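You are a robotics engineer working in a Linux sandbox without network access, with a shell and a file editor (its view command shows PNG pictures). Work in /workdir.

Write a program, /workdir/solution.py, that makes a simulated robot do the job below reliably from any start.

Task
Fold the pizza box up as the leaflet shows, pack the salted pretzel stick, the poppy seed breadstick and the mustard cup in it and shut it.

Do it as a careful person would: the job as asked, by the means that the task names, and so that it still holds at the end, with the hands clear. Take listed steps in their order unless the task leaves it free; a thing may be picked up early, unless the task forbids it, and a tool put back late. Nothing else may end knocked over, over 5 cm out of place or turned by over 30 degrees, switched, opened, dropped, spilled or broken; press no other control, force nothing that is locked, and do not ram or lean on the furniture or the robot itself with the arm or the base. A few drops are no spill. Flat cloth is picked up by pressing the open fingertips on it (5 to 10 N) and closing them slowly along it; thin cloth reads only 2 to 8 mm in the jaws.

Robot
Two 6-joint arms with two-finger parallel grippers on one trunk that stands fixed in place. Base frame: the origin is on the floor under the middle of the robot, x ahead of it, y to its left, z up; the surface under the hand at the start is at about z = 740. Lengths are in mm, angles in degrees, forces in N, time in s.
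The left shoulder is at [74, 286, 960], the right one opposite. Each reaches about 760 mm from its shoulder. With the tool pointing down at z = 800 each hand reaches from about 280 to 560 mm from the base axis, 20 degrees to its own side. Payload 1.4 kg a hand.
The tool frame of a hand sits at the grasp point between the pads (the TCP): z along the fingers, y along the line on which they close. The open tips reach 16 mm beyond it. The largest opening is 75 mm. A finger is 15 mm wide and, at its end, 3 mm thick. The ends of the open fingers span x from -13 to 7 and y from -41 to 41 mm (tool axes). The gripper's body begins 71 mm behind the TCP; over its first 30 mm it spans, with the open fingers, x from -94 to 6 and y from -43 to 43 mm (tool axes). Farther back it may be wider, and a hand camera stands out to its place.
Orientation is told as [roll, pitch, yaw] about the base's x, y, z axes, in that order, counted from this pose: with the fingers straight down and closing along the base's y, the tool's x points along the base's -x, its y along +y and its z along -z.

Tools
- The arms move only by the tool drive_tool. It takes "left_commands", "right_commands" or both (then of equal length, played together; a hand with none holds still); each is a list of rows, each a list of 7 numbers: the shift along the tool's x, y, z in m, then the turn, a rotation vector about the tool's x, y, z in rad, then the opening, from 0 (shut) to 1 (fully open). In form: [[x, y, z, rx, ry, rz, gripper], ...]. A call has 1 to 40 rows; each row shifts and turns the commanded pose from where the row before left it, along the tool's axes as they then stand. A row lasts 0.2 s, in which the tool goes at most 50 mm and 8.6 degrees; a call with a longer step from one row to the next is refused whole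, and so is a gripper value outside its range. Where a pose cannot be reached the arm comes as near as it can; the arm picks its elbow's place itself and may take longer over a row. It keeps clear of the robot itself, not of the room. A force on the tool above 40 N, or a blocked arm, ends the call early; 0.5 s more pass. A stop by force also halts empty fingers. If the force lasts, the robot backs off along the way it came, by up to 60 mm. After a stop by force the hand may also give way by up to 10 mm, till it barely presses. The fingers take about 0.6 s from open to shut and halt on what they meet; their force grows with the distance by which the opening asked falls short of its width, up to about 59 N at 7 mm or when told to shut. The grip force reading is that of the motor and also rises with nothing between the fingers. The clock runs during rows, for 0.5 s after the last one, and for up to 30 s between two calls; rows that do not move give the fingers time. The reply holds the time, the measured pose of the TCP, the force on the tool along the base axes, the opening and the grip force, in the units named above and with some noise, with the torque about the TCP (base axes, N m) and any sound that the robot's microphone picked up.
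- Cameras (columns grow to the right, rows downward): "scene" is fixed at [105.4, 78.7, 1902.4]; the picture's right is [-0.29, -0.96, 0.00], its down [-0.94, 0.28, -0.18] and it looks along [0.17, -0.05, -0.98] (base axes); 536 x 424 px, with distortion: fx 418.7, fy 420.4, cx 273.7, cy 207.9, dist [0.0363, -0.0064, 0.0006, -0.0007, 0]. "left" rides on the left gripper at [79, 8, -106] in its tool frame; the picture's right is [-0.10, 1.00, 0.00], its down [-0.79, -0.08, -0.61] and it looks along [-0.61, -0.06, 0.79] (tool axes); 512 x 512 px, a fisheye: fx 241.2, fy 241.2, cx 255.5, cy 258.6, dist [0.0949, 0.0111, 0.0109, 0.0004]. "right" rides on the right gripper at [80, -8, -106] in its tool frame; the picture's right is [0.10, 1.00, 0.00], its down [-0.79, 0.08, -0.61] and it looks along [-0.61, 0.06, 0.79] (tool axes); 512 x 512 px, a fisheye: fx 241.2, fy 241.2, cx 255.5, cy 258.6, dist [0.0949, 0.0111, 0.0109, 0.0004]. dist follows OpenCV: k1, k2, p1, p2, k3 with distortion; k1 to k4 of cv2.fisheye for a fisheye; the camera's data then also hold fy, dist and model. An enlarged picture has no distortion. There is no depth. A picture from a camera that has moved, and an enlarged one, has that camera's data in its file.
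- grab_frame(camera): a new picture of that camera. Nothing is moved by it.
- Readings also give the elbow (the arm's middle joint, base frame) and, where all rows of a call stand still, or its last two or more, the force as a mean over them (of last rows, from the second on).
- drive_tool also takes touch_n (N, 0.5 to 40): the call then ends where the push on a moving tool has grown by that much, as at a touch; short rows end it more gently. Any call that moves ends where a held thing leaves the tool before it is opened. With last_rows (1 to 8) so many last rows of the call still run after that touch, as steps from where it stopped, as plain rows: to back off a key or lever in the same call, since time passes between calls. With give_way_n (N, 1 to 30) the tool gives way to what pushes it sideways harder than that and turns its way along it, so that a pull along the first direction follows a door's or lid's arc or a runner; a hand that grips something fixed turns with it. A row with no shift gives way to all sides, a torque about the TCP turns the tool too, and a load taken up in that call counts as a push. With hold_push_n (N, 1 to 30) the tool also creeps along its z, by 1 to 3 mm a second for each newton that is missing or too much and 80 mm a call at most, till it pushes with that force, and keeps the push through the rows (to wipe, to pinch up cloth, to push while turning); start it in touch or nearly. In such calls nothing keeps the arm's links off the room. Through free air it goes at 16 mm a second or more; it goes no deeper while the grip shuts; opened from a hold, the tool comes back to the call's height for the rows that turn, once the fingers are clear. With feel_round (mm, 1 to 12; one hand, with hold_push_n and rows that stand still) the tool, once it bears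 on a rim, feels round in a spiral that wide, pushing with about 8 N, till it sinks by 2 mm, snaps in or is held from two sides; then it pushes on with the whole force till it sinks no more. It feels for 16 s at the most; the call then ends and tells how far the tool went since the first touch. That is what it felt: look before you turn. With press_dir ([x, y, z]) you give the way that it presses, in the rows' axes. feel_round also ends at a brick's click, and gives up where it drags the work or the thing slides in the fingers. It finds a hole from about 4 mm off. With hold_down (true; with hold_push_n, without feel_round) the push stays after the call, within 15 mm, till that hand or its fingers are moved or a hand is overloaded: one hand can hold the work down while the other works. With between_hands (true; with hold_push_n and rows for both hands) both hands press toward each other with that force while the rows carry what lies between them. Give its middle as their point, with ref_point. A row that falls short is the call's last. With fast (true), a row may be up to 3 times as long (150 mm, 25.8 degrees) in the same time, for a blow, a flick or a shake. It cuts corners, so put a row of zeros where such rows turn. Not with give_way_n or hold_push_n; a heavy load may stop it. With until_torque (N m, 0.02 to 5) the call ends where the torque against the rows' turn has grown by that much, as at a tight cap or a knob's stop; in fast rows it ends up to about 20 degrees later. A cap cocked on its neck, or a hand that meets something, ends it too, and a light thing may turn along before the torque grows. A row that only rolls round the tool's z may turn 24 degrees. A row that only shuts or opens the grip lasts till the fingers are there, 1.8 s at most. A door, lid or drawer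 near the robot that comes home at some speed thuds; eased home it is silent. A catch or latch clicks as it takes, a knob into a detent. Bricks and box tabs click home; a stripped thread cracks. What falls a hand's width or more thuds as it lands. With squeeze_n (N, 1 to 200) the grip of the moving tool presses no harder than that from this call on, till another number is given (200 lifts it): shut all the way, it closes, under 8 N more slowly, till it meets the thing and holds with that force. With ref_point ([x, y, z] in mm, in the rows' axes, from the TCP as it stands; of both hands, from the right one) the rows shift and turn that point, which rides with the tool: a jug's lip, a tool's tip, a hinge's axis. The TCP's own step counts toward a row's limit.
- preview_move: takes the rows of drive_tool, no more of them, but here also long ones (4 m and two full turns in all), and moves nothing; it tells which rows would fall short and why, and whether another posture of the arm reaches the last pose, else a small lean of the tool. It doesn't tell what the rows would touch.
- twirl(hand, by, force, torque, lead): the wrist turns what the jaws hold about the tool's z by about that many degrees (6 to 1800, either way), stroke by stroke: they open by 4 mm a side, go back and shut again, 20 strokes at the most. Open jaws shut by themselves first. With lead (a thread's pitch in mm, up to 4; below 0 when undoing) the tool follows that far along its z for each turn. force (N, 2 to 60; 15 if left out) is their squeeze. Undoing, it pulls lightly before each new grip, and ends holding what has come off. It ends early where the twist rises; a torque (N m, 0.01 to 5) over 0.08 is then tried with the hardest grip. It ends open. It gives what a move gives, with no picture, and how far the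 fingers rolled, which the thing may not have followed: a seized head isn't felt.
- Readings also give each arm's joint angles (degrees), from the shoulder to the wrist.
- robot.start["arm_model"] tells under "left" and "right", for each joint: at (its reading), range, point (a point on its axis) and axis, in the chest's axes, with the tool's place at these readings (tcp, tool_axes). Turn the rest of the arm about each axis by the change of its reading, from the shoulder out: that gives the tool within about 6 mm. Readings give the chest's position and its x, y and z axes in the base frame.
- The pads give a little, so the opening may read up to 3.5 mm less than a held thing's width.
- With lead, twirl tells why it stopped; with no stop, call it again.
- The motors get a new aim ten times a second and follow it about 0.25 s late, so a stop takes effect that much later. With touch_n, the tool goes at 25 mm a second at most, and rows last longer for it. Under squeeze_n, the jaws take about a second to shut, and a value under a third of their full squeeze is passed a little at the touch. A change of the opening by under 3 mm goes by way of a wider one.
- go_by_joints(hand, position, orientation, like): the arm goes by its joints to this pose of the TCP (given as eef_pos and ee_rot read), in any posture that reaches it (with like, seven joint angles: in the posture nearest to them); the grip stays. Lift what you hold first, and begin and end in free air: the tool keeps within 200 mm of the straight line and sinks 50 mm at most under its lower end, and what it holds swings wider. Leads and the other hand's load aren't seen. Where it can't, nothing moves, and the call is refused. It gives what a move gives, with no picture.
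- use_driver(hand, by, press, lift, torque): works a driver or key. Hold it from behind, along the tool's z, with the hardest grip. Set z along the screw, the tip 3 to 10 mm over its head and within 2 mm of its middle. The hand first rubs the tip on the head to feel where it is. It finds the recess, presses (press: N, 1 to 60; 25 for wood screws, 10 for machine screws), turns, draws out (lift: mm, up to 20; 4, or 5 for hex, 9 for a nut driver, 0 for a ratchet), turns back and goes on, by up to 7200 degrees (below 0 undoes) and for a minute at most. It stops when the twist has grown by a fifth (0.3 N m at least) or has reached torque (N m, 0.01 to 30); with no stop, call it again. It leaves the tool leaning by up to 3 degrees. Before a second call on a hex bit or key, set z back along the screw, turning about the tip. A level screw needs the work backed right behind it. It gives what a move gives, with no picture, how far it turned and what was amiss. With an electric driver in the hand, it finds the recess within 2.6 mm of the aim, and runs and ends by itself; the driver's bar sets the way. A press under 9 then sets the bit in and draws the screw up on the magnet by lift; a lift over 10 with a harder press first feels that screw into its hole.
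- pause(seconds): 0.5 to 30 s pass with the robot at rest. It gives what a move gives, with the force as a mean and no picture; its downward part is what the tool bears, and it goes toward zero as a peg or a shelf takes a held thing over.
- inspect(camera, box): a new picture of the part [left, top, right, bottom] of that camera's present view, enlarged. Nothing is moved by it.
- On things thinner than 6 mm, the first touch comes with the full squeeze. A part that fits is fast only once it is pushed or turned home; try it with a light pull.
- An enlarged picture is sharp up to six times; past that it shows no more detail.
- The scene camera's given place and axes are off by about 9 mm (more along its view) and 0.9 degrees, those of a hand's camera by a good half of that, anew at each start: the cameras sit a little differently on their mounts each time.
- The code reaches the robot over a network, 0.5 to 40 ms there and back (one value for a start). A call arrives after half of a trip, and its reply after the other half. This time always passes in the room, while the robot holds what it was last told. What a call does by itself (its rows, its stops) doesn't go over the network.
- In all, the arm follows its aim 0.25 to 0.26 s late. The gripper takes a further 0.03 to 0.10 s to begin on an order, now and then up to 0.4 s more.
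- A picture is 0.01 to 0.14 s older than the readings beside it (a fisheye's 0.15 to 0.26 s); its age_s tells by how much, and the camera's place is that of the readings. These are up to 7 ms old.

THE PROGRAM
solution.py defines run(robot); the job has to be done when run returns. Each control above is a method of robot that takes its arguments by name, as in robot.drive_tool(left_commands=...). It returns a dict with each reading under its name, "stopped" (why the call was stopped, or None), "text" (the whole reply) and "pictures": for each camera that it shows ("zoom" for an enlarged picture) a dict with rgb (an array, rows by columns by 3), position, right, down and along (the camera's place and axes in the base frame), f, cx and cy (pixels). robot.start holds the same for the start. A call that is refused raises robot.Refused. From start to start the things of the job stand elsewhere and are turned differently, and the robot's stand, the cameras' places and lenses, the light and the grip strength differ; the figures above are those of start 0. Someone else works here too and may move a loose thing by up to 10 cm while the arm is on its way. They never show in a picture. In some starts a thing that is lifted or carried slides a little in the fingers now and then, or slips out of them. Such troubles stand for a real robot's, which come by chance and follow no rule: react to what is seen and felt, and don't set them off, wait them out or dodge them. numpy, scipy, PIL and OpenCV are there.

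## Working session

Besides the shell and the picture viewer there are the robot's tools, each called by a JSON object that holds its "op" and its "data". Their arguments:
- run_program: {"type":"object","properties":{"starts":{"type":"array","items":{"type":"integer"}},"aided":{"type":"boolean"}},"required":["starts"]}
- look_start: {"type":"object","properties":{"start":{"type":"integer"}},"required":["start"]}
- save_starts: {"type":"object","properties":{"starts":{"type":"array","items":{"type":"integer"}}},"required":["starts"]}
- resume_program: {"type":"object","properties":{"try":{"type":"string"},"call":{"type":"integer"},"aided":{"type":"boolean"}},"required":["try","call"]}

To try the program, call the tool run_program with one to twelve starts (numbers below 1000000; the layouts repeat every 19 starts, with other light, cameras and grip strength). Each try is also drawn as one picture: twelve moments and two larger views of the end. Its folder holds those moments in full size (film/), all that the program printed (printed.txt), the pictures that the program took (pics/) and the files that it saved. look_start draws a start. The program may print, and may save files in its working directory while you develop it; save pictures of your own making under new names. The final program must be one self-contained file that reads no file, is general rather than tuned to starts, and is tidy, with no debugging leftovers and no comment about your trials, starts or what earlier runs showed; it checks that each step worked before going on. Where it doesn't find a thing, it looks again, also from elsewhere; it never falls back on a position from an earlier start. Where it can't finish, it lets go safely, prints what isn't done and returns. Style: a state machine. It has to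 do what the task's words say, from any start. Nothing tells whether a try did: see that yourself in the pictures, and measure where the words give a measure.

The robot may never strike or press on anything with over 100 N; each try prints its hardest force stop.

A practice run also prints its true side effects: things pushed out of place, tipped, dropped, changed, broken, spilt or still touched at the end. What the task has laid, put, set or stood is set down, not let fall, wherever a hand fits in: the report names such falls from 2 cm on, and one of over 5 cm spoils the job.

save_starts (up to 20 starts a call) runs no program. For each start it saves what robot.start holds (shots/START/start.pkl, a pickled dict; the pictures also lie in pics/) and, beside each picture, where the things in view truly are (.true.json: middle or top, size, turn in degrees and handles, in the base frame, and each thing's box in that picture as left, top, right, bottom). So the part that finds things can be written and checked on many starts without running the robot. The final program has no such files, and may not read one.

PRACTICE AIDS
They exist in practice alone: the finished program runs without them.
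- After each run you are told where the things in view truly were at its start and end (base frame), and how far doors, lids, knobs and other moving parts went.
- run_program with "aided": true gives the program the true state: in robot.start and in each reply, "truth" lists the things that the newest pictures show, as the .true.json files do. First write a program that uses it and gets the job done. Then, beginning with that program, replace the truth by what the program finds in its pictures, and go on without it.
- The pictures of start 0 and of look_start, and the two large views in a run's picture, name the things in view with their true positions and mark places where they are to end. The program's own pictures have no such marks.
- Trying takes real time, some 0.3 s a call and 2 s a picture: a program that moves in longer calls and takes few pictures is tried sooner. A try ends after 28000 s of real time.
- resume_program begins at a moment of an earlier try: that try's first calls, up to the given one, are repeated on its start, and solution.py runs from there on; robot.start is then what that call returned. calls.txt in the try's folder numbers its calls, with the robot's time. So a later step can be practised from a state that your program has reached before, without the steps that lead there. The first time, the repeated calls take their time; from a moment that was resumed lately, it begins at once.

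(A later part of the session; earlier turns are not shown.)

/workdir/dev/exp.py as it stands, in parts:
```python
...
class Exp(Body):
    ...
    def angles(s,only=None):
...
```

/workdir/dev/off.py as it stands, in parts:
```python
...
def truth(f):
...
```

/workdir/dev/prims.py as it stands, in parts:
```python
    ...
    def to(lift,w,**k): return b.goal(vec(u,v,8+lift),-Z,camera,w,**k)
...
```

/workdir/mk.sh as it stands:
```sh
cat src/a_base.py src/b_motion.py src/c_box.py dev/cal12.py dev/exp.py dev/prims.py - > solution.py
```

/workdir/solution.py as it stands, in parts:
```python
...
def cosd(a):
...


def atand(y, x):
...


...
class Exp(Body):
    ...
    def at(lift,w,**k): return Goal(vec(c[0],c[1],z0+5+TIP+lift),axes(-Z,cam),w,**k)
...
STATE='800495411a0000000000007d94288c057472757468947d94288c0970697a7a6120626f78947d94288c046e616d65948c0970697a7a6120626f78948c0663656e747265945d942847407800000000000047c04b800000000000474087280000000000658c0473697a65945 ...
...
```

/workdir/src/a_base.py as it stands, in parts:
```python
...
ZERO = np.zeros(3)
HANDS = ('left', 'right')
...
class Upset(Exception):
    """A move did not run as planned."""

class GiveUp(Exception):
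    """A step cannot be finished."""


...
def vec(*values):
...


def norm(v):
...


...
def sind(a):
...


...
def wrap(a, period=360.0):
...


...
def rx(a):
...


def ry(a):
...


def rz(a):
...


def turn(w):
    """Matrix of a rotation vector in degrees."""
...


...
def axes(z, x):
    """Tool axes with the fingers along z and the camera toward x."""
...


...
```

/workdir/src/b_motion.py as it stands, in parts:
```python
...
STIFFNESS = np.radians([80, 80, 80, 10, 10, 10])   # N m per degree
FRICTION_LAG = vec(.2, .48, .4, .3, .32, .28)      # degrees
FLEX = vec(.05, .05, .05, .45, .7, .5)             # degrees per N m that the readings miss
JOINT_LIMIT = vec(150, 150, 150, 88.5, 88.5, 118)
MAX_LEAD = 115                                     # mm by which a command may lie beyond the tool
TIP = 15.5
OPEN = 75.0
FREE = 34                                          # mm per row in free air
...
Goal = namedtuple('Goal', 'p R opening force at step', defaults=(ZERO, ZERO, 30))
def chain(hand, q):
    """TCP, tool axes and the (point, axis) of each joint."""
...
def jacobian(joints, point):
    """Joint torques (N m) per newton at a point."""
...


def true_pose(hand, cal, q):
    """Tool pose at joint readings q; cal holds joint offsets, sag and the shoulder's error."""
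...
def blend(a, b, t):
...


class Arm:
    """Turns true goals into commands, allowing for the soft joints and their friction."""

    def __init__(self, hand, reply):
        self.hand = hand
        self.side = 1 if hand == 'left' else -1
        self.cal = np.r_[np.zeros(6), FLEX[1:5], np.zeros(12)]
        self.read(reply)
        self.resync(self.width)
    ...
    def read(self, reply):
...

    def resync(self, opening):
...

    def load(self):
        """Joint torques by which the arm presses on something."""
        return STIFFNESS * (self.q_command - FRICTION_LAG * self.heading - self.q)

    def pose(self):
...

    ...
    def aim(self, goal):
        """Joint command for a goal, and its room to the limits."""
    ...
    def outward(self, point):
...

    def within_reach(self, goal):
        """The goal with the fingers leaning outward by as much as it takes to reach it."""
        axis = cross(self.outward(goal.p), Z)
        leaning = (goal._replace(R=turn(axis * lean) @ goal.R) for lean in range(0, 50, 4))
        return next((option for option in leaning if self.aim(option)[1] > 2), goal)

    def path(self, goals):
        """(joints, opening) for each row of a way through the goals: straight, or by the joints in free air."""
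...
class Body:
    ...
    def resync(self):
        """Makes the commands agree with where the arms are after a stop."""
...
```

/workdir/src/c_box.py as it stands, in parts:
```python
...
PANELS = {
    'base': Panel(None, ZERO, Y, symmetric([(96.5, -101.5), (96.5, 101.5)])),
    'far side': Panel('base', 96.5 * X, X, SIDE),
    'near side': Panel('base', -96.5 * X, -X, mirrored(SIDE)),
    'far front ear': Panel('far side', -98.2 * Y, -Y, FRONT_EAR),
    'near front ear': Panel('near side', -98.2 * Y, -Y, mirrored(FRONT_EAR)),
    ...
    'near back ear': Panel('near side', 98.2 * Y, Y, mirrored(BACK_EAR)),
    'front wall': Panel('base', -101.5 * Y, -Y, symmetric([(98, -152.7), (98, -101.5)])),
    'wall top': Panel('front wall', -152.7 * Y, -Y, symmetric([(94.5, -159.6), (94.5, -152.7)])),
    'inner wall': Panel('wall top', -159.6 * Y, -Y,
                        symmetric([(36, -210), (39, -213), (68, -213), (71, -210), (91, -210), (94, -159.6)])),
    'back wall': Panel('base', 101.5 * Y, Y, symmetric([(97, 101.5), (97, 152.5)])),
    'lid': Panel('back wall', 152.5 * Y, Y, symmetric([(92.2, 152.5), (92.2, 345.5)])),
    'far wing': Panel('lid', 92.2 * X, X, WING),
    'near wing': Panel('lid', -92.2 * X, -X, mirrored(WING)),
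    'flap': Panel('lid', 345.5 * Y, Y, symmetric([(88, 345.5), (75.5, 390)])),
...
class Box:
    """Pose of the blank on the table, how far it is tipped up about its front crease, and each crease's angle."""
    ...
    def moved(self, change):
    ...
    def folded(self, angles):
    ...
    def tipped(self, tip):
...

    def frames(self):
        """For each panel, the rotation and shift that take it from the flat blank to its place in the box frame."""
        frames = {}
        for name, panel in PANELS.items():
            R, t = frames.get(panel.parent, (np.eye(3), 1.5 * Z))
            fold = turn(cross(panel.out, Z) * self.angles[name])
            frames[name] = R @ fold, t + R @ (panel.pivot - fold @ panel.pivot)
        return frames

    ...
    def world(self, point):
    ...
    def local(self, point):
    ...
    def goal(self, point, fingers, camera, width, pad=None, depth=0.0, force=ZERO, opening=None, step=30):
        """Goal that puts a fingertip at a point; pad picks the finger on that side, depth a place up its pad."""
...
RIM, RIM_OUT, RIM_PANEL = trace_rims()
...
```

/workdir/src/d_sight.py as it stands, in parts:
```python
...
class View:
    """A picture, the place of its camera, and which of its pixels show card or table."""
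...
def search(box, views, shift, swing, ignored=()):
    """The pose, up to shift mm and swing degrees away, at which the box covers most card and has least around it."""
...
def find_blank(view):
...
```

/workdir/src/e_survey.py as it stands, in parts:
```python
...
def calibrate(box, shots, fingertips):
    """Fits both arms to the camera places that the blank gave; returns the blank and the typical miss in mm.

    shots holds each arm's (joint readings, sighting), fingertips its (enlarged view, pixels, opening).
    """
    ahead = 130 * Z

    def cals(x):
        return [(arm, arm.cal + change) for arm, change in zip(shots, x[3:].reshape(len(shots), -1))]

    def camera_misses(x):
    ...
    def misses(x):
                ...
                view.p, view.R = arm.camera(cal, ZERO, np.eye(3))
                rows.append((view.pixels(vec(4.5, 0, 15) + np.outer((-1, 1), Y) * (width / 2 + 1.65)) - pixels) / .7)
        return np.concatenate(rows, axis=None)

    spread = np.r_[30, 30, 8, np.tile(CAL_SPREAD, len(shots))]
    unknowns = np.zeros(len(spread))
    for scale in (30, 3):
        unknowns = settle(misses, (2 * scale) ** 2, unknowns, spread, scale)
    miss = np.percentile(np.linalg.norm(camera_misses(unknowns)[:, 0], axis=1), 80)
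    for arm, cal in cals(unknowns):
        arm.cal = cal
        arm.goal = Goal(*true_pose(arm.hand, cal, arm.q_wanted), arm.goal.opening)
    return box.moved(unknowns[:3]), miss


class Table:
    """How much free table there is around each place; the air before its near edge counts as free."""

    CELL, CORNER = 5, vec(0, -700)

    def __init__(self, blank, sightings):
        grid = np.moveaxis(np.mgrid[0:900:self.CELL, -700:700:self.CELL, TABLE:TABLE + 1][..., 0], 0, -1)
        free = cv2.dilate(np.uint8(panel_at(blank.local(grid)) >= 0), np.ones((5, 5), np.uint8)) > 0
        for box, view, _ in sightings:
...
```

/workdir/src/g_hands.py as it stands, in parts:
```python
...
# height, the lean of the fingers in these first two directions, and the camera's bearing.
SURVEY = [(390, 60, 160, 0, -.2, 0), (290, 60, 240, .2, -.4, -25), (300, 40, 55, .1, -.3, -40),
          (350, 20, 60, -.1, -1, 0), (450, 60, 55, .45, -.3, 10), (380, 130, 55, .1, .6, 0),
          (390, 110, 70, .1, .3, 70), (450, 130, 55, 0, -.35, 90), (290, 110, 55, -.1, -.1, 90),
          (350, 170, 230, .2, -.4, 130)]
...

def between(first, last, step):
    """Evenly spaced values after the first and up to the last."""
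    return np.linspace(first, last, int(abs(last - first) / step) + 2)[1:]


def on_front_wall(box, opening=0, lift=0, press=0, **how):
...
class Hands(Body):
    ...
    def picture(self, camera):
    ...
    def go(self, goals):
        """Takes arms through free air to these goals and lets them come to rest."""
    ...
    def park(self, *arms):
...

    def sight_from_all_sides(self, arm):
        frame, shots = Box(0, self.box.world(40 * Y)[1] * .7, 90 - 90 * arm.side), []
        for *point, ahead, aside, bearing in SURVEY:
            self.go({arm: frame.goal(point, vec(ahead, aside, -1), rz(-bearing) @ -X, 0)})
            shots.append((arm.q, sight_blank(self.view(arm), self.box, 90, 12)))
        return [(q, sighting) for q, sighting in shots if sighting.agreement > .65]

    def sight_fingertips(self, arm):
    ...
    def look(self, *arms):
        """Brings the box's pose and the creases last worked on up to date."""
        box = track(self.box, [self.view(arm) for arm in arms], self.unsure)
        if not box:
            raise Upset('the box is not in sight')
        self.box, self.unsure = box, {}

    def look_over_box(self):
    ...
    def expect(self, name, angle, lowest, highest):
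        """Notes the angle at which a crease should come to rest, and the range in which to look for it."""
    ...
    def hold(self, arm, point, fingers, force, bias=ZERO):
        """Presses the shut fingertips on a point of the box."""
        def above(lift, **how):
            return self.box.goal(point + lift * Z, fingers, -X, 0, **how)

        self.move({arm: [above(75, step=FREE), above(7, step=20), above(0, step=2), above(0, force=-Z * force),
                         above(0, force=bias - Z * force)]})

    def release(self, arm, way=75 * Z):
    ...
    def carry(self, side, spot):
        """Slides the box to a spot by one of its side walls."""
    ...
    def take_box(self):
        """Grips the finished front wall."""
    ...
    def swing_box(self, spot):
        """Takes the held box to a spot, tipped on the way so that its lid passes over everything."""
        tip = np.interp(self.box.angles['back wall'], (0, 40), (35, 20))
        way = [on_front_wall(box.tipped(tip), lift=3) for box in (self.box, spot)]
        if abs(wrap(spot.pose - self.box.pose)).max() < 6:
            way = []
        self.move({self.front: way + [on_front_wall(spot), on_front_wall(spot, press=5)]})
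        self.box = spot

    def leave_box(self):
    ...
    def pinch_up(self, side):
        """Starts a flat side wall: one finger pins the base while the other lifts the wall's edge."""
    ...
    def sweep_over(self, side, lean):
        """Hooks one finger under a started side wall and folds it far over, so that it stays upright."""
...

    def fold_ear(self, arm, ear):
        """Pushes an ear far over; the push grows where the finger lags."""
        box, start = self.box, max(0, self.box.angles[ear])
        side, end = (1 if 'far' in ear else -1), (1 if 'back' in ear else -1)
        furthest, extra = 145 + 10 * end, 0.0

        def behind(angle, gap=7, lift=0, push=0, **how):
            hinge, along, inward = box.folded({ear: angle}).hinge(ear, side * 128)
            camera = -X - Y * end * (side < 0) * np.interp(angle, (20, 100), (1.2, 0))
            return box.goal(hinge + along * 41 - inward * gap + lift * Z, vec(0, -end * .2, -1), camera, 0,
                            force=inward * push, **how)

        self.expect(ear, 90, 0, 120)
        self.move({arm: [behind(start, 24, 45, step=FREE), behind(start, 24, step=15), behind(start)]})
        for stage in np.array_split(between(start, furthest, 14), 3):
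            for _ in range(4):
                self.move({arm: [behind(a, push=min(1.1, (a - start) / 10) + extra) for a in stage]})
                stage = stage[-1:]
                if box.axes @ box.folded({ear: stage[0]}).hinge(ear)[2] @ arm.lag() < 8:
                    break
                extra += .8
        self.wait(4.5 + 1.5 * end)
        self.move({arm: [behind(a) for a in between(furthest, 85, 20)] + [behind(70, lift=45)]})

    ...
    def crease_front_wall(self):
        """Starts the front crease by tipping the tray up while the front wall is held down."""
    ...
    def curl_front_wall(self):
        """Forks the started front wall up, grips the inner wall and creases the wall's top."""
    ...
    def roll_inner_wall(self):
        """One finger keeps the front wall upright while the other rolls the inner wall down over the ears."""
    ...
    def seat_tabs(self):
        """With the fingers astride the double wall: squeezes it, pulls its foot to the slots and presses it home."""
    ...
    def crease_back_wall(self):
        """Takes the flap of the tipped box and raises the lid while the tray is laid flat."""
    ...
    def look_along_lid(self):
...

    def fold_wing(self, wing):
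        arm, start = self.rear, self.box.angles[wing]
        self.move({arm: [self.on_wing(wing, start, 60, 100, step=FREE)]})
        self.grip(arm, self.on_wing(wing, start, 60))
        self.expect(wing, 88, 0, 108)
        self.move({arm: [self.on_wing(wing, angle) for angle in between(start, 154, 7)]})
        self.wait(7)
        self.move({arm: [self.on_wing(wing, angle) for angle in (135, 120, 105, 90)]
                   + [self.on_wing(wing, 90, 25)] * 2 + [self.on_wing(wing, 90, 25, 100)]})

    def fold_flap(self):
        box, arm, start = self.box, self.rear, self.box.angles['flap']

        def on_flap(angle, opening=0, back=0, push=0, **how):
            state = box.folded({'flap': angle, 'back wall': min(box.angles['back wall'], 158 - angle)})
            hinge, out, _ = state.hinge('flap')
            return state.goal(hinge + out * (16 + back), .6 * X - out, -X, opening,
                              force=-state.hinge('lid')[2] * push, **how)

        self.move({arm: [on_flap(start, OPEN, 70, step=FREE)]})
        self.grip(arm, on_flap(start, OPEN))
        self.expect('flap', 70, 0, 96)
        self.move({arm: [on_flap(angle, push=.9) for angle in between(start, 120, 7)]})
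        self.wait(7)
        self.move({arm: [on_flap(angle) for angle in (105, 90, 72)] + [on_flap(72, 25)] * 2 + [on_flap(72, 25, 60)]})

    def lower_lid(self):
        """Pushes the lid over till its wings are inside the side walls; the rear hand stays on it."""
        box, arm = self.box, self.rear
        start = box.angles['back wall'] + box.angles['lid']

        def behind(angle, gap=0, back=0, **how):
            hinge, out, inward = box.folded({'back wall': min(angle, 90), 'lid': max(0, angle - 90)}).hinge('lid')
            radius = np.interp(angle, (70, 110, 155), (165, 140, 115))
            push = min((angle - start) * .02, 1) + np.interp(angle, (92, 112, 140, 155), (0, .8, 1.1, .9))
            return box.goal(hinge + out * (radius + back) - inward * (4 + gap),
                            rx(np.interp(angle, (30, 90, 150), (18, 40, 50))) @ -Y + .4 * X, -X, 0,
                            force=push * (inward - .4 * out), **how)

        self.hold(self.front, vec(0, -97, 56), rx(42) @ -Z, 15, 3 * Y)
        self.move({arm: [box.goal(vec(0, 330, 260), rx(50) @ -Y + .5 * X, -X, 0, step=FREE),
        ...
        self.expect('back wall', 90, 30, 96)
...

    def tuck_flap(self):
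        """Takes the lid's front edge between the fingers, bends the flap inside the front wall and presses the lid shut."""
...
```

```bash
cd /workdir && python3 - <<'E'
s=open('src/b_motion.py').read()
s=s.replace('''        leaning = (goal._replace(R=turn(axis * lean) @ goal.R) for lean in range(0, 50, 4))
        return next((option for option in leaning if self.aim(option)[1] > 2), goal)
''','''        for lean in range(0, 50, 4):
            R = turn(axis * lean) @ goal.R
            leaning = goal._replace(p=goal.p + (goal.R - R) @ goal.at, R=R)
            if self.aim(leaning)[1] > 2:
                return leaning
        return goal
''')
open('src/b_motion.py','w').write(s)
s=open('src/c_box.py').read()
s=s.replace('''    def frames(self):''','''    def near(self, other, slack):
        x, y, yaw = other.pose - self.pose
        return (abs(vec(x, y, wrap(yaw))) < slack).all()

    def frames(self):''')
open('src/c_box.py','w').write(s)
s=open('src/g_hands.py').read()
s=s.replace("if abs(wrap(spot.pose - self.box.pose)).max() < 6:","if self.box.near(spot, 8):")
s=s.replace('''            return self.box.goal(point + lift * Z, fingers, -X, 0, **how)

''','''            return self.box.goal(point + lift * Z, fingers, -X, 0, **how)

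        fingers = arm.within_reach(above(75)).R[:, 2] @ self.box.axes
''')
s=s.replace("def fold_flap(","def crease_flap(").replace("def fold_wing(","def crease_wing(").replace("def fold_ear(","def crease_ear(")
s=s.replace("raise Upset('the box is not in sight')","raise Lost('the box is not in sight')")
open('src/g_hands.py','w').write(s)
s=open('src/a_base.py').read()
s=s.replace('''class GiveUp''','''class Lost(Upset):
    """The box is not where the hands look for it."""


class GiveUp''')
open('src/a_base.py','w').write(s)
s=open('src/e_survey.py').read()
a=s.index("    miss = np.percentile"); b=s.index("class Table")
s=s[:a]+'''    return box.moved(unknowns[:3]), cals(unknowns), np.linalg.norm(camera_misses(unknowns)[:, 0], axis=1)


'''+s[b:]
s=s.replace("returns the blank and the typical miss in mm.","returns the blank, the fits and each shot's miss.")
open('src/e_survey.py','w').write(s)
E
cat > src/f_things.py <<'E'
# ---------------------------------------------------------------- the things to pack

# Place across the tray, size, grip force, and the side of the table on which to look first.
Thing = namedtuple('Thing', 'name u length width squeeze side')
THINGS = [Thing('salted pretzel stick', 47, 150, 37, 4, -1), Thing('poppy seed breadstick', 0, 150, 37, 4, -1),
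          Thing('mustard cup', -55, 53, 53, 8, 1)]

# Middle of a thing's foot, and the way in which it is longest.
Find = namedtuple('Find', 'foot axis')


def plan_grasp(arm, thing, find, box):
    """Goals for taking a thing and for setting it down in the tray, with the fingers as upright as the reach allows."""
    axis = find.axis if thing.length > thing.width else arm.outward(find.foot)
    headings = (Y, -Y) if thing.length > thing.width else (rz(20 * arm.side * box.lid_side) @ X, X)
    leans = sorted(product(range(-35, 36, 5), range(-15, 16, 3)), key=lambda lean: abs(lean[0]) + 3 * abs(lean[1]))

    def on(foot, heading, along, across):
        R = axes(-Z, -heading) @ ry(-along) @ rx(across)
        depth = 10 - (thing.width / 2 + 11) * abs(sind(across)) - 4 * abs(sind(along))
        return Goal(foot + 14.5 * Z - R @ vec(-1, 0, TIP - depth), R, 0, step=10)

    def room(goal):
        return min(arm.aim(raised(goal, lift))[1] for lift in (0, 80))

    for lean, sense in product(leans, (1, -1)):
        pick = on(find.foot, sense * axis, *lean)
        if room(pick) > 3:
            place = max((on(box.world(vec(thing.u, 2, 3)), box.axes @ heading, *lean) for heading in headings), key=room)
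            if room(place) > 3:
                return pick, place
    raise GiveUp(f'the {thing.name} is out of reach')


E
python3 - <<'E'
s=open('/workdir/src/b_motion.py').read()
s=s.replace('''class Arm:''','''def raised(goal, lift, **changes):
    return goal._replace(p=goal.p + lift * Z, **changes)


class Arm:''')
open('/workdir/src/b_motion.py','w').write(s)
E
cat > src/h_job.py <<'E'
# ---------------------------------------------------------------- the job

# Poses of the box (x, y, yaw; lid on the left) at which the hands reach their work best.
FAR_SIDE_SPOT, WORK_SPOT, WING_SPOT, PACK_SPOT = (352, -50, -3), (385, -58, 0), (380, -70, 35), (380, -55, -4)
SIDES, WINGS = ('near side', 'far side'), ('near wing', 'far wing')
UPRIGHT = 68


class Job(Hands):
    """The state machine: each state looks at the work, does what is still missing and names the next state."""

    def __init__(self, robot):
        super().__init__(robot)
        self.tries = Counter()
        self.packed = []

    def attempt(self, what, limit=3):
        self.tries[what] += 1
        if self.tries[what] > limit:
            raise GiveUp(f'could not {what}')

    def bring_to(self, wish):
        """Moves the box to a spot unless it is there; tells whether it had to."""
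        spot = self.table.spot(self.box, *wish)
        if self.box.near(spot, (12, 20, 6)):
            return False
        self.attempt('move the box', 8)
        standing = [side for side in SIDES if self.box.angles[side] > UPRIGHT]
        self.carry(min(standing, key=lambda side: abs(self.box.world(PANELS[side].pivot)[0] - 380)), spot)
        return True

    def survey(self):
        """finding the flat box"""
        self.attempt('measure the flat box', 4)
        left, right = self.arms.values()
        self.park(left, right)
        sighting = max((find_blank(self.picture(camera)) for camera in ('scene', *HANDS)), key=lambda s: s.agreement)
        self.box, shots, fingertips = sighting.box, {}, {}
        for arm in left, right:
            shots[arm] = self.sight_from(arm, SURVEY)
            fingertips[arm] = self.sight_fingertips(arm)
            self.park(arm)
        shots[left] += self.sight_from(left, SURVEY[:1])
        if min(map(len, shots.values())) < 6:
            return self.survey
        self.box, cals, misses = calibrate(self.box, shots, fingertips)
        if max(np.percentile(misses, 80), misses[len(shots[left]) - 1]) > 3.5:
            return self.survey
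        for arm, cal in cals:
            arm.recalibrate(cal)
        self.table = Table(self.box, [sighting for _, sighting in shots[left] + shots[right]])
        self.front, self.rear = (right, left)[::self.box.lid_side]
        return self.fold_sides

    def fold_sides(self):
        """folding the side walls"""
        self.look_over_box()
        flat = [side for side in SIDES if self.box.angles[side] < UPRIGHT]
        if not flat:
            return self.fold_ears
        side = flat[-1] if self.box.world(vec(-148, -50, 0))[0] < 216 else flat[0]
        far = side == 'far side'
        if len(flat) == 1 and self.bring_to(FAR_SIDE_SPOT if far else WORK_SPOT):
            return self.fold_sides
        self.attempt(f'fold the {side}', 7)
        u = np.clip(315 - self.box.pose[0], -35, -15) if far else 50
        self.hold(self.rear, vec(u, 55, 3), vec(.1, -.5, -1), 22, X * (3 if far else -3))
        self.look(self.front)
        if self.box.angles[side] < 7:
            self.pinch_up(side)
        else:
            self.sweep_over(side, .4 if far else .2)
        self.release(self.rear)
        return self.fold_sides

    def fold_ears(self):
        """folding the four ears in"""
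        self.look_over_box()
        if self.bring_to(WORK_SPOT):
            return self.fold_ears
        for end, sense, enough in ('back', 1, 88), ('front', -1, UPRIGHT):
            ears = [ear for ear in (f'far {end} ear', f'near {end} ear') if self.box.angles[ear] < enough]
            if ears:
                self.attempt(f'fold the {end} ears')
                worker, holder = (self.rear, self.front)[::sense]
                self.hold(holder, vec(0, -50 * sense, 3), vec(.1, .4 * sense, -1), 12)
                for ear in ears:
                    self.crease_ear(worker, ear)
                self.release(holder)
                return self.fold_ears
        return self.fold_front_wall

    def fold_front_wall(self):
        """folding the front wall over the ears"""
        self.look_over_box()
        upright, curl = self.box.angles['front wall'], self.box.angles['wall top'] + self.box.angles['inner wall']
        if upright > 80 and (self.clicks >= 2 or self.tries['seat the tabs'] >= 2):
            return self.fold_back_wall
        if self.bring_to(WORK_SPOT):
            return self.fold_front_wall
        if upright < 11 and curl < 40:
            self.attempt('start the front wall')
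            self.crease_front_wall()
            return self.fold_front_wall
        self.hold(self.rear, vec(-10, 75, 3), vec(.1, -.7, -1), 18)
        self.look(self.front)
        if curl < 40:
            self.attempt('curl the front wall')
            self.curl_front_wall()
        elif upright < 80:
            self.attempt('roll the inner wall over', 4)
            self.roll_inner_wall()
            self.seat_tabs()
        else:
            self.attempt('seat the tabs')
            self.move({self.front: [on_front_wall(self.box, 50, 80, step=FREE), on_front_wall(self.box, 50, -10, step=12)]})
            self.seat_tabs()
        self.release(self.rear)
        return self.fold_front_wall

    def wing_spot(self):
        return self.table.spot(self.box.folded({'back wall': 60}), *WING_SPOT).folded(self.box.angles)

    def fold_back_wall(self):
        """folding the back wall"""
        self.take_box()
        if self.unsure:
            self.look_along_lid()
        if self.box.angles['back wall'] > 25:
            return self.fold_wings
        self.attempt('fold the back wall')
        self.swing_box(self.wing_spot().tipped(40))
        self.crease_back_wall()
        return self.fold_back_wall

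    def fold_wings(self):
        """folding the lid's wings"""
        self.take_box()
        self.swing_box(self.wing_spot().tipped(max(0, 62 - self.box.angles['back wall'] - self.box.angles['lid'])))
        self.expect('back wall', self.box.angles['back wall'], 20, 56)
        self.look_along_lid()
        wings = [wing for wing in WINGS if self.box.angles[wing] < 80]
        if not wings:
            self.park(self.rear)
            return self.fold_flap
        self.attempt(f'fold the {wings[0]}')
        self.crease_wing(wings[0])
        return self.fold_wings

    def fold_flap(self):
        """folding the lid's flap"""
        self.take_box()
        self.swing_box(self.table.spot(self.box, *PACK_SPOT))
        self.expect('back wall', self.box.angles['back wall'], 20, 56)
        self.look_over_box()
        if self.box.angles['flap'] > 58:
            self.leave_box()
            return self.pack
        self.attempt('fold the flap')
        self.crease_flap()
        return self.fold_flap

    def pack(self):
        """packing the box"""
        if len(self.packed) == len(THINGS):
            return self.shut
        thing = THINGS[len(self.packed)]
        self.attempt(f'pack the {thing.name}', 7)
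        self.look_over_box()
        self.park(*self.arms.values())
        find = self.seek(thing)
        arm = self.arms['left' if find.foot[1] > 0 else 'right']
        self.go({arm: raised(plan_grasp(arm, thing, find, self.box)[0], 90, opening=OPEN)})
        closer = self.spot_thing(arm, thing)
        if not closer or norm(closer.foot - find.foot) > 30:
            return self.pack
        pick, place = plan_grasp(arm, thing, closer, self.box)
        if self.pick_up(arm, thing, pick) and self.put_down(arm, thing, place):
            self.packed.append(thing)
        return self.pack

    def shut(self):
        """shutting the lid"""
        self.look_over_box()
        if self.box.angles['back wall'] + self.box.angles['lid'] > 174:
            return None
        self.attempt('shut the lid')
        self.lower_lid()
        self.look(self.front)
        self.tuck_flap()
        return self.shut

    def recover(self, upset):
        """Frees the hands that hold nothing, and finds a lost box from above."""
        self.resync()
        for arm in self.arms.values():
            arm.goal = arm.goal._replace(opening=0 if arm in self.holding else min(OPEN, arm.width + 20))
        free = [arm for arm in self.arms.values() if arm not in self.holding]
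        for arm in free:
            self.release(arm, 30 * Z - 50 * arm.goal.R[:, 2])
        if isinstance(upset, Lost):
            self.park(*free)
            self.box = search(self.box, [self.picture('scene')], 270, 60, self.unsure)

    def let_go(self):
        if self.front in self.holding:
            self.swing_box(self.table.spot(self.box, *PACK_SPOT))
            self.leave_box()
        self.park(*self.arms.values())

    def work(self):
        state, upset = self.survey, None
        try:
            while state:
                try:
                    if upset:
                        self.recover(upset)
                    state, upset = state(), None
                except (Upset, self.robot.Refused) as error:
                    upset = error
                    self.attempt(f'finish {state.__doc__}', 5)
        except GiveUp as reason:
            print(f'Not done from {state.__doc__} on: {reason}.')
        self.let_go()


def run(robot):
    Job(robot).work()
E
python3 - <<'E'
s=open('/workdir/src/g_hands.py').read()
s=s.replace("def sight_from_all_sides(self, arm):","def sight_from(self, arm, poses):").replace("bearing in SURVEY:","bearing in poses:")
s=s.replace('''    def lower_lid(self):''','''    # Packing

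    def spot_thing(self, arm, thing):
        return find_thing(self.view(arm), thing, self.box)

    def seek(self, thing):
        """Looks for a thing from above, on its own side of the table first."""
        for side, (x, y) in product((thing.side, -thing.side), LOOKOUTS):
            arm = self.arms['left' if side > 0 else 'right']
            self.go({arm: Goal(vec(x, side * y, 1000), axes(-Z, -X), OPEN)})
            find = self.spot_thing(arm, thing)
            if find:
                return find
        raise Upset(f'the {thing.name} is not in sight')

    def pick_up(self, arm, thing, pick):
        opening = min(OPEN, thing.width + 22)
        self.move({arm: [raised(pick, 40, opening=opening, step=25), pick._replace(opening=opening)]})
        self.move({arm: [pick] * 3}, squeeze_n=thing.squeeze)
        self.move({arm: [raised(pick, 30, step=8), raised(pick, 80, step=20)]})
        return arm.width > thing.width / 2

    def put_down(self, arm, thing, place):
        way = []
        if self.box.local(arm.goal.p)[1] > 150:
            height = self.box.world(self.box.place(RIM, RIM_PANEL))[:, 2].max() + 45
            way = [arm.within_reach(Goal(vec(*point[:2], height), blend(arm.goal, place, share).R, 0, step=25))
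                   for point, share in ((arm.goal.p, 0), (self.box.world(vec(0, 200, 0)), .8))]
        self.move({arm: way + [raised(place, 80, step=25)]})
        self.view(arm)
        self.move({arm: [raised(place, 20, step=15), place._replace(step=5)]})
        held = arm.width > thing.width / 2
        opening = thing.width + 10
        self.move({arm: [place._replace(opening=opening)] * 2 + [raised(place, 80, opening=opening, step=15)]}, squeeze_n=200)
        self.view(arm)
        if way: self.move({arm: [way[-1]._replace(opening=opening)]})
        return held

    # Shutting

    def lower_lid(self):''')
s=s.replace('''

def between(first''','''LOOKOUTS = [(400, 420), (290, 420), (380, 560), (380, 250)]


def between(first''',1)
open('/workdir/src/g_hands.py','w').write(s)
E
cat > dev/dry.py <<'E'
# kinematic dry run of the job on all layouts
exec(open('/workdir/dev/off.py').read())
import inspect
class Fake:
    class Refused(Exception): pass
    def __init__(s,n): s.start=pickle.load(open(f'shots/{n}/start.pkl','rb'))
class Dry(Job):
    def __init__(s,n):
        super().__init__(Fake(n)); s.n=n; s.T={}
        for c in ('left','right','scene'): s.T.update(truth(f'shots/{n}/pics/000_{c}.true.json'))
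        s.worst={}; s.rows=0; s.Q=[]
    def move(s,ways,**o):
        who=[f.function for f in inspect.stack(0)[1:4] if f.function not in('go','grip','<dictcomp>')][0]; n=0
        for arm,goals in ways.items():
            for g in goals:
                q,r=arm.aim(g); k=who+' '+arm.hand[0]; s.Q.append((who,arm.hand,g))
                if r<s.worst.get(k,(1,))[0]: s.worst[k]=(round(r),q.round().astype(int).tolist())
            try: n=max(n,len(arm.path(goals)))
            except Upset: arm.goal=goals[-1]
            arm.q=arm.q_command=arm.q_wanted=arm.aim(arm.goal._replace(force=ZERO))[0]
            arm.width=arm.goal.opening or {'pinch_up':70,'take_box':8.6,'pick_up':40,'put_down':40}.get(who,2.1)
        s.rows+=n+2.5
    def wait(s,t): s.rows+=t*5; s.clicks+=2*(inspect.stack(0)[1].function=='seat_tabs')
    def look(s,*a): s.unsure={}
    def view(s,a): pass
    def spot_thing(s,arm,t):
        c=s.T[t.name]; return Find(vec(*c['centre'][:2],c['foot_top_z'][0]),rz(c['yaw'])@X)
    def survey(s):
        t=s.T['pizza box']; s.box=Box(*t['centre'][:2],t['yaw']); l,r=s.arms.values(); s.front,s.rear=(r,l)[::s.box.lid_side]
        global sight_blank
        real=sight_blank; sight_blank=lambda *a:Sighting(0,0,1)
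        for a in l,r: s.sight_from(a,SURVEY)
        sight_blank=real
        S=[sight_blank(View(p),s.box,90,12) for p in s.robot.start['pictures'].values()]
        s.table=Table(s.box,S)
        if not MAP: s.table.room[:]=99; s.table.edge=0
        return s.fold_sides
MAP=0
if __name__=='__main__':
  for n in map(int,sys.argv[1:]) if sys.argv[1:] else range(19):
    d=Dry(n); d.work(); print(n,round(d.rows/5),d.worst)
E
python3 dev/dry.py
```

```text
0 605 {'crease_ear l': (0, [-20, 73, 24, 79, -11, 21])}
1 582 {'sight_from r': (-12, [0, -13, 117, 64, 22, 118]), 'crease_ear l': (0, [-20, 73, 24, 79, -11, 21])}
2 598 {'crease_ear l': (0, [-20, 73, 24, 79, -11, 21])}
3 582 {'crease_ear l': (0, [-20, 73, 24, 79, -11, 21])}
4 603 {'sweep_over r': (0, [43, 12, 150, 0, 1, 51]), 'crease_ear l': (0, [-20, 73, 24, 79, -11, 21])}
5 600 {'crease_ear l': (0, [-20, 73, 24, 79, -11, 21])}
6 597 {'crease_ear l': (0, [-20, 73, 24, 79, -11, 21])}
7 595 {'crease_ear r': (0, [20, 73, 24, 79, 11, -21])}
8 598 {'crease_ear l': (0, [-20, 73, 24, 79, -11, 21])}
9 598 {'sweep_over r': (-5, [44, 9, 150, 0, 5, 64]), 'crease_ear l': (0, [-20, 73, 24, 79, -11, 21])}
10 603 {'crease_ear l': (0, [-20, 73, 24, 79, -11, 21])}
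11 600 {'crease_ear l': (0, [-20, 73, 24, 79, -11, 21])}
12 599 {'crease_ear l': (0, [-20, 73, 24, 79, -11, 21])}
13 600 {'sight_from r': (-7, [4, -14, 117, 63, 21, 118]), 'crease_ear l': (0, [-20, 73, 24, 79, -11, 21])}
14 583 {'sight_from r': (0, [11, -14, 117, 60, 19, 118]), 'crease_ear l': (0, [-20, 73, 24, 79, -11, 21])}
15 603 {'sight_from l': (1, [-12, -14, 117, 60, -19, -117]), 'crease_ear r': (0, [20, 73, 24, 79, 11, -21])}
16 602 {'crease_ear l': (0, [-20, 73, 24, 79, -11, 21])}
17 602 {'crease_ear r': (0, [20, 73, 24, 79, 11, -21])}
18 599 {'crease_ear l': (0, [-20, 73, 24, 79, -11, 21])}
```

```bash
cd /workdir && python3 - <<'E'
import pickle
d=pickle.load(open('shots/3/start.pkl','rb')); m=d['arm_model']['right']; print([j['range'] for j in m['joints']] if 'joints' in m else m)
E
sed -i 's/(290, 60, 240, .2, -.4, -25)/(290, 60, 240, .2, -.4, -10)/; s/self.box.world(40 \* Y)\[1\] \* .7/np.clip(self.box.world(40 * Y)[1], -60, 60)/; s/lift \* Z, vec(0, -end \* .2, -1), camera/lift * Z, vec(.15 * (side > 0), -end * .2, -1), camera/' src/g_hands.py
python3 - <<'E'
s=open('/workdir/src/b_motion.py').read()
s=s.replace('''    def load(self):''','''    def recalibrate(self, cal):
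        self.cal = cal
        self.goal = Goal(*true_pose(self.hand, cal, self.q_wanted), self.goal.opening)

    def load(self):''')
open('/workdir/src/b_motion.py','w').write(s)
E
cat > dev/rig.py <<'E'


# ================= development rig
import pickle, inspect as _inspect, time as _time, traceback
np.set_printoptions(precision=1,suppress=True,linewidth=200)
SHORT={'near side':'ns','far side':'fs','front wall':'fw','wall top':'top','inner wall':'in','back wall':'bw','lid':'lid','flap':'flap','near wing':'nW','far wing':'fW','far front ear':'ffe','near front ear':'nfe','far back ear':'fbe','near back ear':'nbe'}
class Rig(Job):
    def __init__(s,robot):
        s.f=open('log.txt','w'); s.truth={}; s.fresh={}; s.n=0; s.raw=[]; s.old={}; s.states=[]; s.lidside=1
        if STATE:
            d=pickle.loads(bytes.fromhex(STATE)); pics=robot.start.get('pictures'); robot.start['pictures']={h:dict(position=ZERO,right=X,down=Y,along=Z) for h in HANDS}
        Job.__init__(s,robot)
        if STATE:
            for h,a in s.arms.items(): a.__dict__.update(d[h]); a.goal=Goal(*d[h]['goal'])
            s.box=Box(*d['box']); s.table=Table.__new__(Table); s.table.edge=d['edge']; s.table.room=cv2.imdecode(d['room'],0).astype('f4')
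            s.front,s.rear=(s.arms['right'],s.arms['left'])[::s.box.lid_side]; s.holding={s.arms[h] for h in d['holding']}; s.packed=THINGS[:d['packed']]
            s.__dict__.update(d['rest']); s.survey=getattr(s,d['state'])
        s.note(robot.start)
    def log(s,*a): print(*a,file=s.f,flush=True)
    def dump(s,state):
        d={h:{**a.__dict__,'goal':tuple(a.goal)} for h,a in s.arms.items()}
        d.update(box=(*s.box.pose,s.box.angles,s.box.tip),edge=s.table.edge,room=cv2.imencode('.png',np.uint8(np.minimum(s.table.room,20)))[1],holding=[a.hand for a in s.holding],packed=len(s.packed),state=state,
                 rest={k:getattr(s,k) for k in ('unsure','tries','clicks','n','truth','lidside')})
        open('s%d.hex'%s.n,'w').write(pickle.dumps(d).hex())
    def note(s,r):
        f={x['name'].replace('pizza box ',''):x for x in r.get('truth',[])}
        if 'pizza box' in f: s.lidside=1 if cosd(f['pizza box']['yaw'])>0 else -1
        n,fa=('near','far')[::s.lidside]
        f={k.replace('left',n).replace('right',fa).replace('lid ',''):v for k,v in f.items()}
        for v in f.values(): v['n']=s.n
        s.truth.update(f)
    def ask(s,control,**a):
        s.n+=1; r=Job.ask(s,control,**a); s.note(r)
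        if control in('grab_frame','inspect'): s.raw.append(next(iter(r['pictures'].values())))
        elif control!='preview_move':
            s.moved=s.n
            odd=[l for l in r['text'].split('\n') if not l.startswith(('time','left_','right_','chest','left joints','right joints','stops so'))]
            if odd and (control=='drive_tool' or 'heard' in r['text']): s.log('  !!',s.n,str(odd)[:230])
        return r
    def view(s,arm):
        v=Job.view(s,arm); s.raw[-1]=(s.raw[-1],v.p,v.R,*arm.pose(),arm.width); return v
    def true_box(s):
        PV={'near side':(-96.5,0),'far side':(96.5,0),'back wall':(0,101.5),'front wall':(0,-101.5),'pizza box':(0,0)}
        F={k:v for k,v in s.truth.items() if v['n']>=getattr(s,'moved',0)}
        ang={k:v['now'] for k,v in F.items() if 'now' in v}; tip=F['pizza box']['tilt'] if 'pizza box' in F and s.box.tip else s.box.tip
        a=[];b=[]
        for k,v in F.items():
            if k in PV: a.append((PV[k][0]*s.lidside,-101.5+(PV[k][1]+101.5)*cosd(tip))); b.append(v.get('pivot',v['centre'])[:2])
        if len(a)<2: return None,ang
        a=np.array(a)@[1,1j];b=np.array(b)@[1,1j]; z=((b-b.mean())*np.conj(a-a.mean())).sum()
        if 'pizza box' in F: z+=1e4*np.exp(1j*np.radians(F['pizza box']['yaw']))
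        z/=abs(z); o=b.mean()-z*a.mean(); box=Box(o.real,o.imag,np.degrees(np.angle(z)),None,tip)
        if 'back wall' not in ang and 'flap' in F and 'lid' in F:
            d=box.local(vec(*F['flap']['pivot']))-box.local(vec(*F['lid']['pivot'])); ang['back wall']=(atand(d[2],d[1])+30)%360-30-ang['lid']
        return box,ang
    def changes(s):
        b=s.truth.get('pizza box'); new={SHORT[k]:round(v['now']) for k,v in s.truth.items() if 'now' in v}
        if b: new['box']=(*map(round,b['centre'][:2]),round(b['yaw']),b['tilt'])
        ch={k:v for k,v in new.items() if abs(np.subtract(v,s.old.get(k,0))).max()>1.5}; s.old.update(ch)
        return ' '.join('%s=%s'%kv for kv in ch.items())
    def move(s,ways,**o):
        who=[f.function for f in _inspect.stack(0)[1:3]][0]
        try: Job.move(s,ways,**o)
        finally:
            if s.table and who!='go':
                t=''
                for a in ways:
                    p,R=a.pose(); at=a.goal.at*vec(1,0,0)+vec(0,np.sign(a.goal.at[1])*a.width/2,TIP); q,Rq,j=chain(a.hand,a.q); w=1/(STIFFNESS*FRICTION_LAG+.08)
                    F=np.linalg.lstsq(jacobian(j,q+Rq@at)*w[:,None],a.load()*w,rcond=None)[0]@s.box.axes
                    t+=' %s(%.0f %.0f %.0f) F(%.0f %.0f %.0f) w%.1f'%(a.hand[0],*s.box.local(p+R@at),*F,a.width)
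                s.log('  ',s.n,who[:10],t,s.changes())
    def store(s,kind,**d):
        pickle.dump(dict(d,truth=s.truth,n=s.n,moved=getattr(s,'moved',0)),open('%s%d.pkl'%(kind,s.n),'wb'))
    def look(s,*arms):
        prior,unsure=s.box,dict(s.unsure); s.raw=[]; ok=True
        try: Job.look(s,*arms)
        except Lost:
            ok=False; s.log(' LOST')
            if not TRUTH: raise
        finally:
            raw=list(s.raw)
            if s.truth and SCENE: s.ask('grab_frame',camera='scene')
            tb,ang=s.true_box(); b=s.box
            s.store('look',raw=raw,prior=(*prior.pose,prior.angles,prior.tip),unsure=unsure,true=tb and (*tb.pose,ang,tb.tip),who=_inspect.stack(0)[1].function)
            t=' look %d %s'%(s.n,b.pose)+''.join(' %s=%.0f'%(SHORT[k],b.angles[k]) for k in unsure)
            if tb: e=b.pose-tb.pose; e[2]=wrap(e[2]); t+=' ERR %s'%e+''.join(' %s%+.0f'%(SHORT[k],b.angles[k]-v) for k,v in ang.items() if abs(b.angles[k]-v)>2.5)
            s.log(t,'|',s.changes())
        if TRUTH: s.box=(tb or s.box).folded({**(prior.angles if TRUTH>1 else s.box.angles),**ang}); s.unsure={}
    def spot_thing(s,arm,t,*a):
        s.raw=[]; f=Job.spot_thing(s,arm,t,*a); c=s.truth.get(t.name)
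        s.store('thing',raw=list(s.raw),name=t.name,box=(*s.box.pose,s.box.angles,s.box.tip))
        s.log(' thing',s.n,t.name[:7],f and (f.foot,round(atand(f.axis[1],f.axis[0]))),c and (c['centre'],c['yaw'],c['tilt']))
        return Find(vec(*c['centre'][:2],c['foot_top_z'][0]),rz(c['yaw'])@X) if TRUTH and c else f
    def recover(s,upset):
        s.log('UPSET',s.n,repr(upset)[:300],traceback.extract_tb(upset.__traceback__)[2:4][-1].name); print('UPSET',s.n,str(upset)[:90]); Job.recover(s,upset)
def _wrap(name):
    def state(s):
        if name==STOP: return None
        if name!='survey': s.dump(name)
        s.log('==',name,s.n,'t=%.0f'%s.reply['time']); s.states.append(name)
        r=getattr(Job,name)(s)
        if name=='survey':
            s.log(s.box.pose,[a.cal.round(2).tolist() for a in s.arms.values()],s.table and s.table.edge)
            if s.table: cv2.imwrite('room.png',np.uint8(np.minimum(s.table.room*8,255)))
        return r
    state.__doc__=getattr(Job,name).__doc__; setattr(Rig,name,state)
for _n in 'survey fold_sides fold_ears fold_front_wall fold_back_wall fold_wings fold_flap pack shut'.split(): _wrap(_n)
_cal=calibrate
def calibrate(*a):
    r=_cal(*a); RIG.log('misses',r[2],[np.array([x[1].agreement*10 for x in v]) for v in a[1].values()],[len(v[1]) for v in a[2].values()]); return r
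def run(robot):
    global RIG
    RIG=Rig(robot); t0=_time.process_time(); RIG.work()
    print(dict(Counter(RIG.states)).values(),'t',round(RIG.reply['time']),'cpu',round(_time.process_time()-t0),'clicks',RIG.clicks)
E
cat > mk.sh <<'E'
# usage: sh mk.sh "TRUTH=1;STOP='pack'" [run call]
(cat src/*.py; echo; echo "TRUTH=0; STOP=None; SCENE=0; STATE=None; $1"; [ -n "$2" ] && echo "STATE='$(cat runs/$2_start*/s$3.hex)'"; cat dev/rig.py) > solution.py; python3 -m py_compile solution.py
E
cat >> src/f_things.py <<'E'
def find_thing(view, thing, box):
    return None


E
sed -i 's/        self.view(arm)$/        self.spot_thing(arm, thing)/' src/g_hands.py
sh mk.sh "TRUTH=2;SCENE=1"; python3 dev/dry.py 1 9 13
```

```text
{'at': [10.81, 5.99, 0.0, 96.64, 77.23, 89.81, 10.85], 'range': [[-148.0, 173.0], [-88.0, 118.0], [0.0, 0.0], [2.0, 175.0], [-88.0, 88.0], [2.0, 178.0], [-118.0, 118.0]], 'point': [[60.0, -300.0, -40.9], [79.6, -296.2, 0.0], [79.6, -296.2, 0.0], [106.7, -291.1, 262.6], [354.4, -243.8, 267.5], [393.4, -236.3, 193.6], [354.7, -243.6, 158.2]], 'axis': [[0.0, 0.0, 1.0], [-0.1876, 0.9823, 0.0], [0.0, 0.0, 0.0], [-0.1876, 0.9823, 0.0], [-0.1876, 0.9823, 0.0], [-0.9823, -0.1876, -0.0026], [0.0019, 0.0037, -1.0]], 'slides': [False, False, False, False, False, False, False], 'tcp': [310.9, -243.1, 27.2], 'tool_axes': [[-1.0, 0.0007, -0.0019], [0.0007, 1.0, 0.0037], [0.0019, 0.0037, -1.0]]}
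1 583 {'sight_from r': (-2, [9, -14, 118, 61, 20, 118])}
9 597 {'sweep_over r': (-5, [44, 9, 150, 0, 5, 64])}
13 601 {'sight_from r': (-2, [9, -14, 118, 61, 20, 118])}
```

```bash
cd /workdir && sed -i 's/JOINT_LIMIT = vec(150, 150, 150,/JOINT_LIMIT = vec(148, 118, 174,/' src/b_motion.py && sed -i 's/(290, 60, 240, .2, -.4, -10)/(290, 60, 240, .2, -.4, 0)/' src/g_hands.py && sh mk.sh "TRUTH=2;SCENE=1"
```

```text
(no output)
```

{"op": "run_program", "data": {"starts": [12,17], "aided": true}}

```text
start 12: the program ran to its end; ended at 835 s after 702 calls; force stops 0; side effects: snack poppy broken; picture: runs/080_start12/film.png
truly, at the start (base frame, mm): pizza box middle [417.0, -61.0, 741.0], turned 6.0 degrees; salted pretzel stick middle [316.0, -386.0, 766.0], turned 55.0 degrees; pizza box inside top [417.0, -59.0, 743.0], turned 6.0 degrees; poppy seed breadstick middle [372.0, -429.0, 766.0], turned 50.0 degrees; mustard cup middle [230.0, 421.0, 755.0], turned 170.0 degrees; pizza box left front ear middle [309.0, -200.0, 741.0], turned to -0.0 degrees (shut 90.0, open 0.0); pizza box inner wall middle [436.0, -245.0, 741.0], turned to 0.0 degrees (shut 90.0, open 0.0); pizza box wall top middle [433.0, -217.0, 741.0], turned to -0.0 degrees (shut 90.0, open 0.0); pizza box front wall middle [430.0, -188.0, 741.0], turned to -0.0 degrees (shut 90.0, open 0.0); white serving board middle [344.0, -408.0, 746.0], turned -37.0 degrees; pizza box lid flap middle [381.0, 304.0, 741.0], turned to 0.0 degrees (shut 90.0, open 0.0); pizza box left side middle [296.0, -73.0, 741.0], turned to 0.0 degrees (shut 90.0, open 0.0); pizza box left lid wing middle [281.0, 179.0, 741.0], turned to 0.0 degrees (shut 90.0, open 0.0); pizza box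 right front ear middle [551.0, -176.0, 741.0], turned to -0.0 degrees (shut 90.0, open 0.0); pizza box lid middle [393.0, 187.0, 741.0], turned to 0.0 degrees (shut 90.0, open 0.0); pizza box left back ear middle [283.0, 53.0, 741.0], turned to 0.0 degrees (shut 90.0, open 0.0)
truly, at the end (base frame, mm): pizza box middle [382.0, -65.0, 741.0], turned -5.0 degrees; salted pretzel stick middle [429.0, -70.0, 757.0], turned 84.0 degrees; pizza box inside top [382.0, -63.0, 743.0], turned -5.0 degrees; poppy seed breadstick middle [383.0, -65.0, 757.0], turned 85.0 degrees; mustard cup middle [331.0, -64.0, 758.0], turned 150.0 degrees; white serving board middle [344.0, -407.0, 746.0], turned -37.0 degrees; pizza box lid flap middle [376.0, -133.0, 910.0], turned to 27.5 degrees (shut 90.0, open 0.0); pizza box wall top middle [373.0, -163.0, 793.0], turned to 84.2 degrees (shut 90.0, open 0.0); pizza box front wall middle [373.0, -166.0, 767.0], turned to 89.5 degrees (shut 90.0, open 0.0); pizza box inner wall middle [374.0, -159.0, 768.0], turned to 94.9 degrees (shut 90.0, open 0.0)
truly, parts that move: pizza box left front ear turns from 90 (shut) to 0 (open) degrees: -0 at the start, -3.3 to 127.7 on the way, 89.6 at the end; pizza box inner wall turns from 90 (shut) to 0 (open) degrees: 0 at the start, 0 to 109.3 on the way, 94.9 at the end; pizza box wall top turns from 90 (shut) to 0 (open) degrees: -0 at the start, -0 to 107.8 on the way, 84.2 at the end; pizza box front wall turns from 90 (shut) to 0 (open) degrees: -0 at the start, -0.1 to 90.3 on the way, 89.5 at the end; pizza box lid flap turns from 90 (shut) to 0 (open) degrees: 0 at the start, -21.8 to 119.4 on the way, 27.5 at the end; pizza box left side turns from 90 (shut) to 0 (open) degrees: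 0 at the start, 0 to 136.2 on the way, 89.1 at the end; pizza box left lid wing turns from 90 (shut) to 0 (open) degrees: 0 at the start, 0 to 148.8 on the way, 87.8 at the end; pizza box right front ear turns from 90 (shut) to 0 (open) degrees: -0 at the start, -8 to 133.2 on the way, 89.6 at the end
Not done from shutting the lid on: could not shut the lid.
dict_values([1, 6, 4, 4, 2, 3, 2, 4, 4]) t 835 cpu 25 clicks 2

start 17: the program ran to its end; ended at 696 s after 682 calls; force stops 0; side effects: none; picture: runs/080_start17/film.png
truly, at the start (base frame, mm): pizza box middle [421.0, 33.0, 741.0], turned 168.0 degrees; salted pretzel stick middle [307.0, -532.0, 766.0], turned 152.0 degrees; pizza box inside top [420.0, 32.0, 743.0], turned 168.0 degrees; poppy seed breadstick middle [342.0, -471.0, 766.0], turned 147.0 degrees; mustard cup middle [348.0, 276.0, 755.0], turned 34.0 degrees; pizza box right lid wing middle [258.0, -190.0, 741.0], turned to 0.0 degrees (shut 90.0, open 0.0); pizza box lid middle [368.0, -210.0, 741.0], turned to 0.0 degrees (shut 90.0, open 0.0); pizza box right front ear middle [328.0, 184.0, 741.0], turned to -0.0 degrees (shut 90.0, open 0.0); pizza box right back ear middle [275.0, -65.0, 741.0], turned to 0.0 degrees (shut 90.0, open 0.0); pizza box lid flap middle [343.0, -325.0, 741.0], turned to 0.0 degrees (shut 90.0, open 0.0); pizza box back wall middle [394.0, -91.0, 741.0], turned to -0.0 degrees (shut 90.0, open 0.0); pizza box inner wall middle [460.0, 214.0, 741.0], turned to 0.0 degrees (shut 90.0, open 0.0); pizza box wall top middle [454.0, 186.0, 741.0], turned to -0.0 degrees (shut 90.0, open 0.0); pizza box left lid wing middle [477.0, -238.0, 741.0], turned to 0.0 degrees (shut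 90.0, open 0.0); pizza box front wall middle [448.0, 158.0, 741.0], turned to -0.0 degrees (shut 90.0, open 0.0); pizza box left back ear middle [513.0, -116.0, 741.0], turned to 0.0 degrees (shut 90.0, open 0.0)
truly, at the end (base frame, mm): pizza box middle [407.0, -37.0, 741.0], turned 179.0 degrees; salted pretzel stick middle [307.0, -532.0, 766.0], turned 152.0 degrees; pizza box inside top [407.0, -39.0, 743.0], turned 179.0 degrees; poppy seed breadstick middle [342.0, -471.0, 766.0], turned 147.0 degrees; mustard cup middle [348.0, 276.0, 755.0], turned 34.0 degrees; white serving board middle [325.0, -502.0, 746.0], turned 60.0 degrees; pizza box lid flap middle [401.0, -404.0, 742.0], turned to 0.0 degrees (shut 90.0, open 0.0); pizza box right lid wing middle [291.0, -288.0, 742.0], turned to 0.3 degrees (shut 90.0, open 0.0); pizza box lid middle [403.0, -286.0, 742.0], turned to -0.0 degrees (shut 90.0, open 0.0); pizza box right back ear middle [332.0, -134.0, 772.0], turned to 89.7 degrees (shut 90.0, open 0.0); pizza box left lid wing middle [515.0, -291.0, 742.0], turned to 0.2 degrees (shut 90.0, open 0.0)
truly, parts that move: pizza box right lid wing turns from 90 (shut) to 0 (open) degrees: 0 at the start, 0 to 0.3 on the way, 0.3 at the end; pizza box lid turns from 90 (shut) to 0 (open) degrees: 0 at the start, -0.2 to 0.2 on the way, -0 at the end; pizza box right front ear turns from 90 (shut) to 0 (open) degrees: -0 at the start, -5 to 122.7 on the way, 78.8 at the end; pizza box right back ear turns from 90 (shut) to 0 (open) degrees: 0 at the start, -5 to 152.6 on the way, 89.7 at the end; pizza box lid flap turns from 90 (shut) to 0 (open) degrees: 0 at the start, 0 to 0 on the way, 0 at the end; pizza box back wall turns from 90 (shut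) to 0 (open) degrees: -0 at the start, -3.2 to 0.2 on the way, 0.1 at the end; pizza box inner wall turns from 90 (shut) to 0 (open) degrees: 0 at the start, 0 to 126.3 on the way, 71.7 at the end; pizza box wall top turns from 90 (shut) to 0 (open) degrees: -0 at the start, -0.2 to 104.2 on the way, 31.1 at the end
Not done from folding the front wall over the ears on: could not roll the inner wall over.
dict_values([1, 6, 5, 9]) t 696 cpu 22 clicks 0
```

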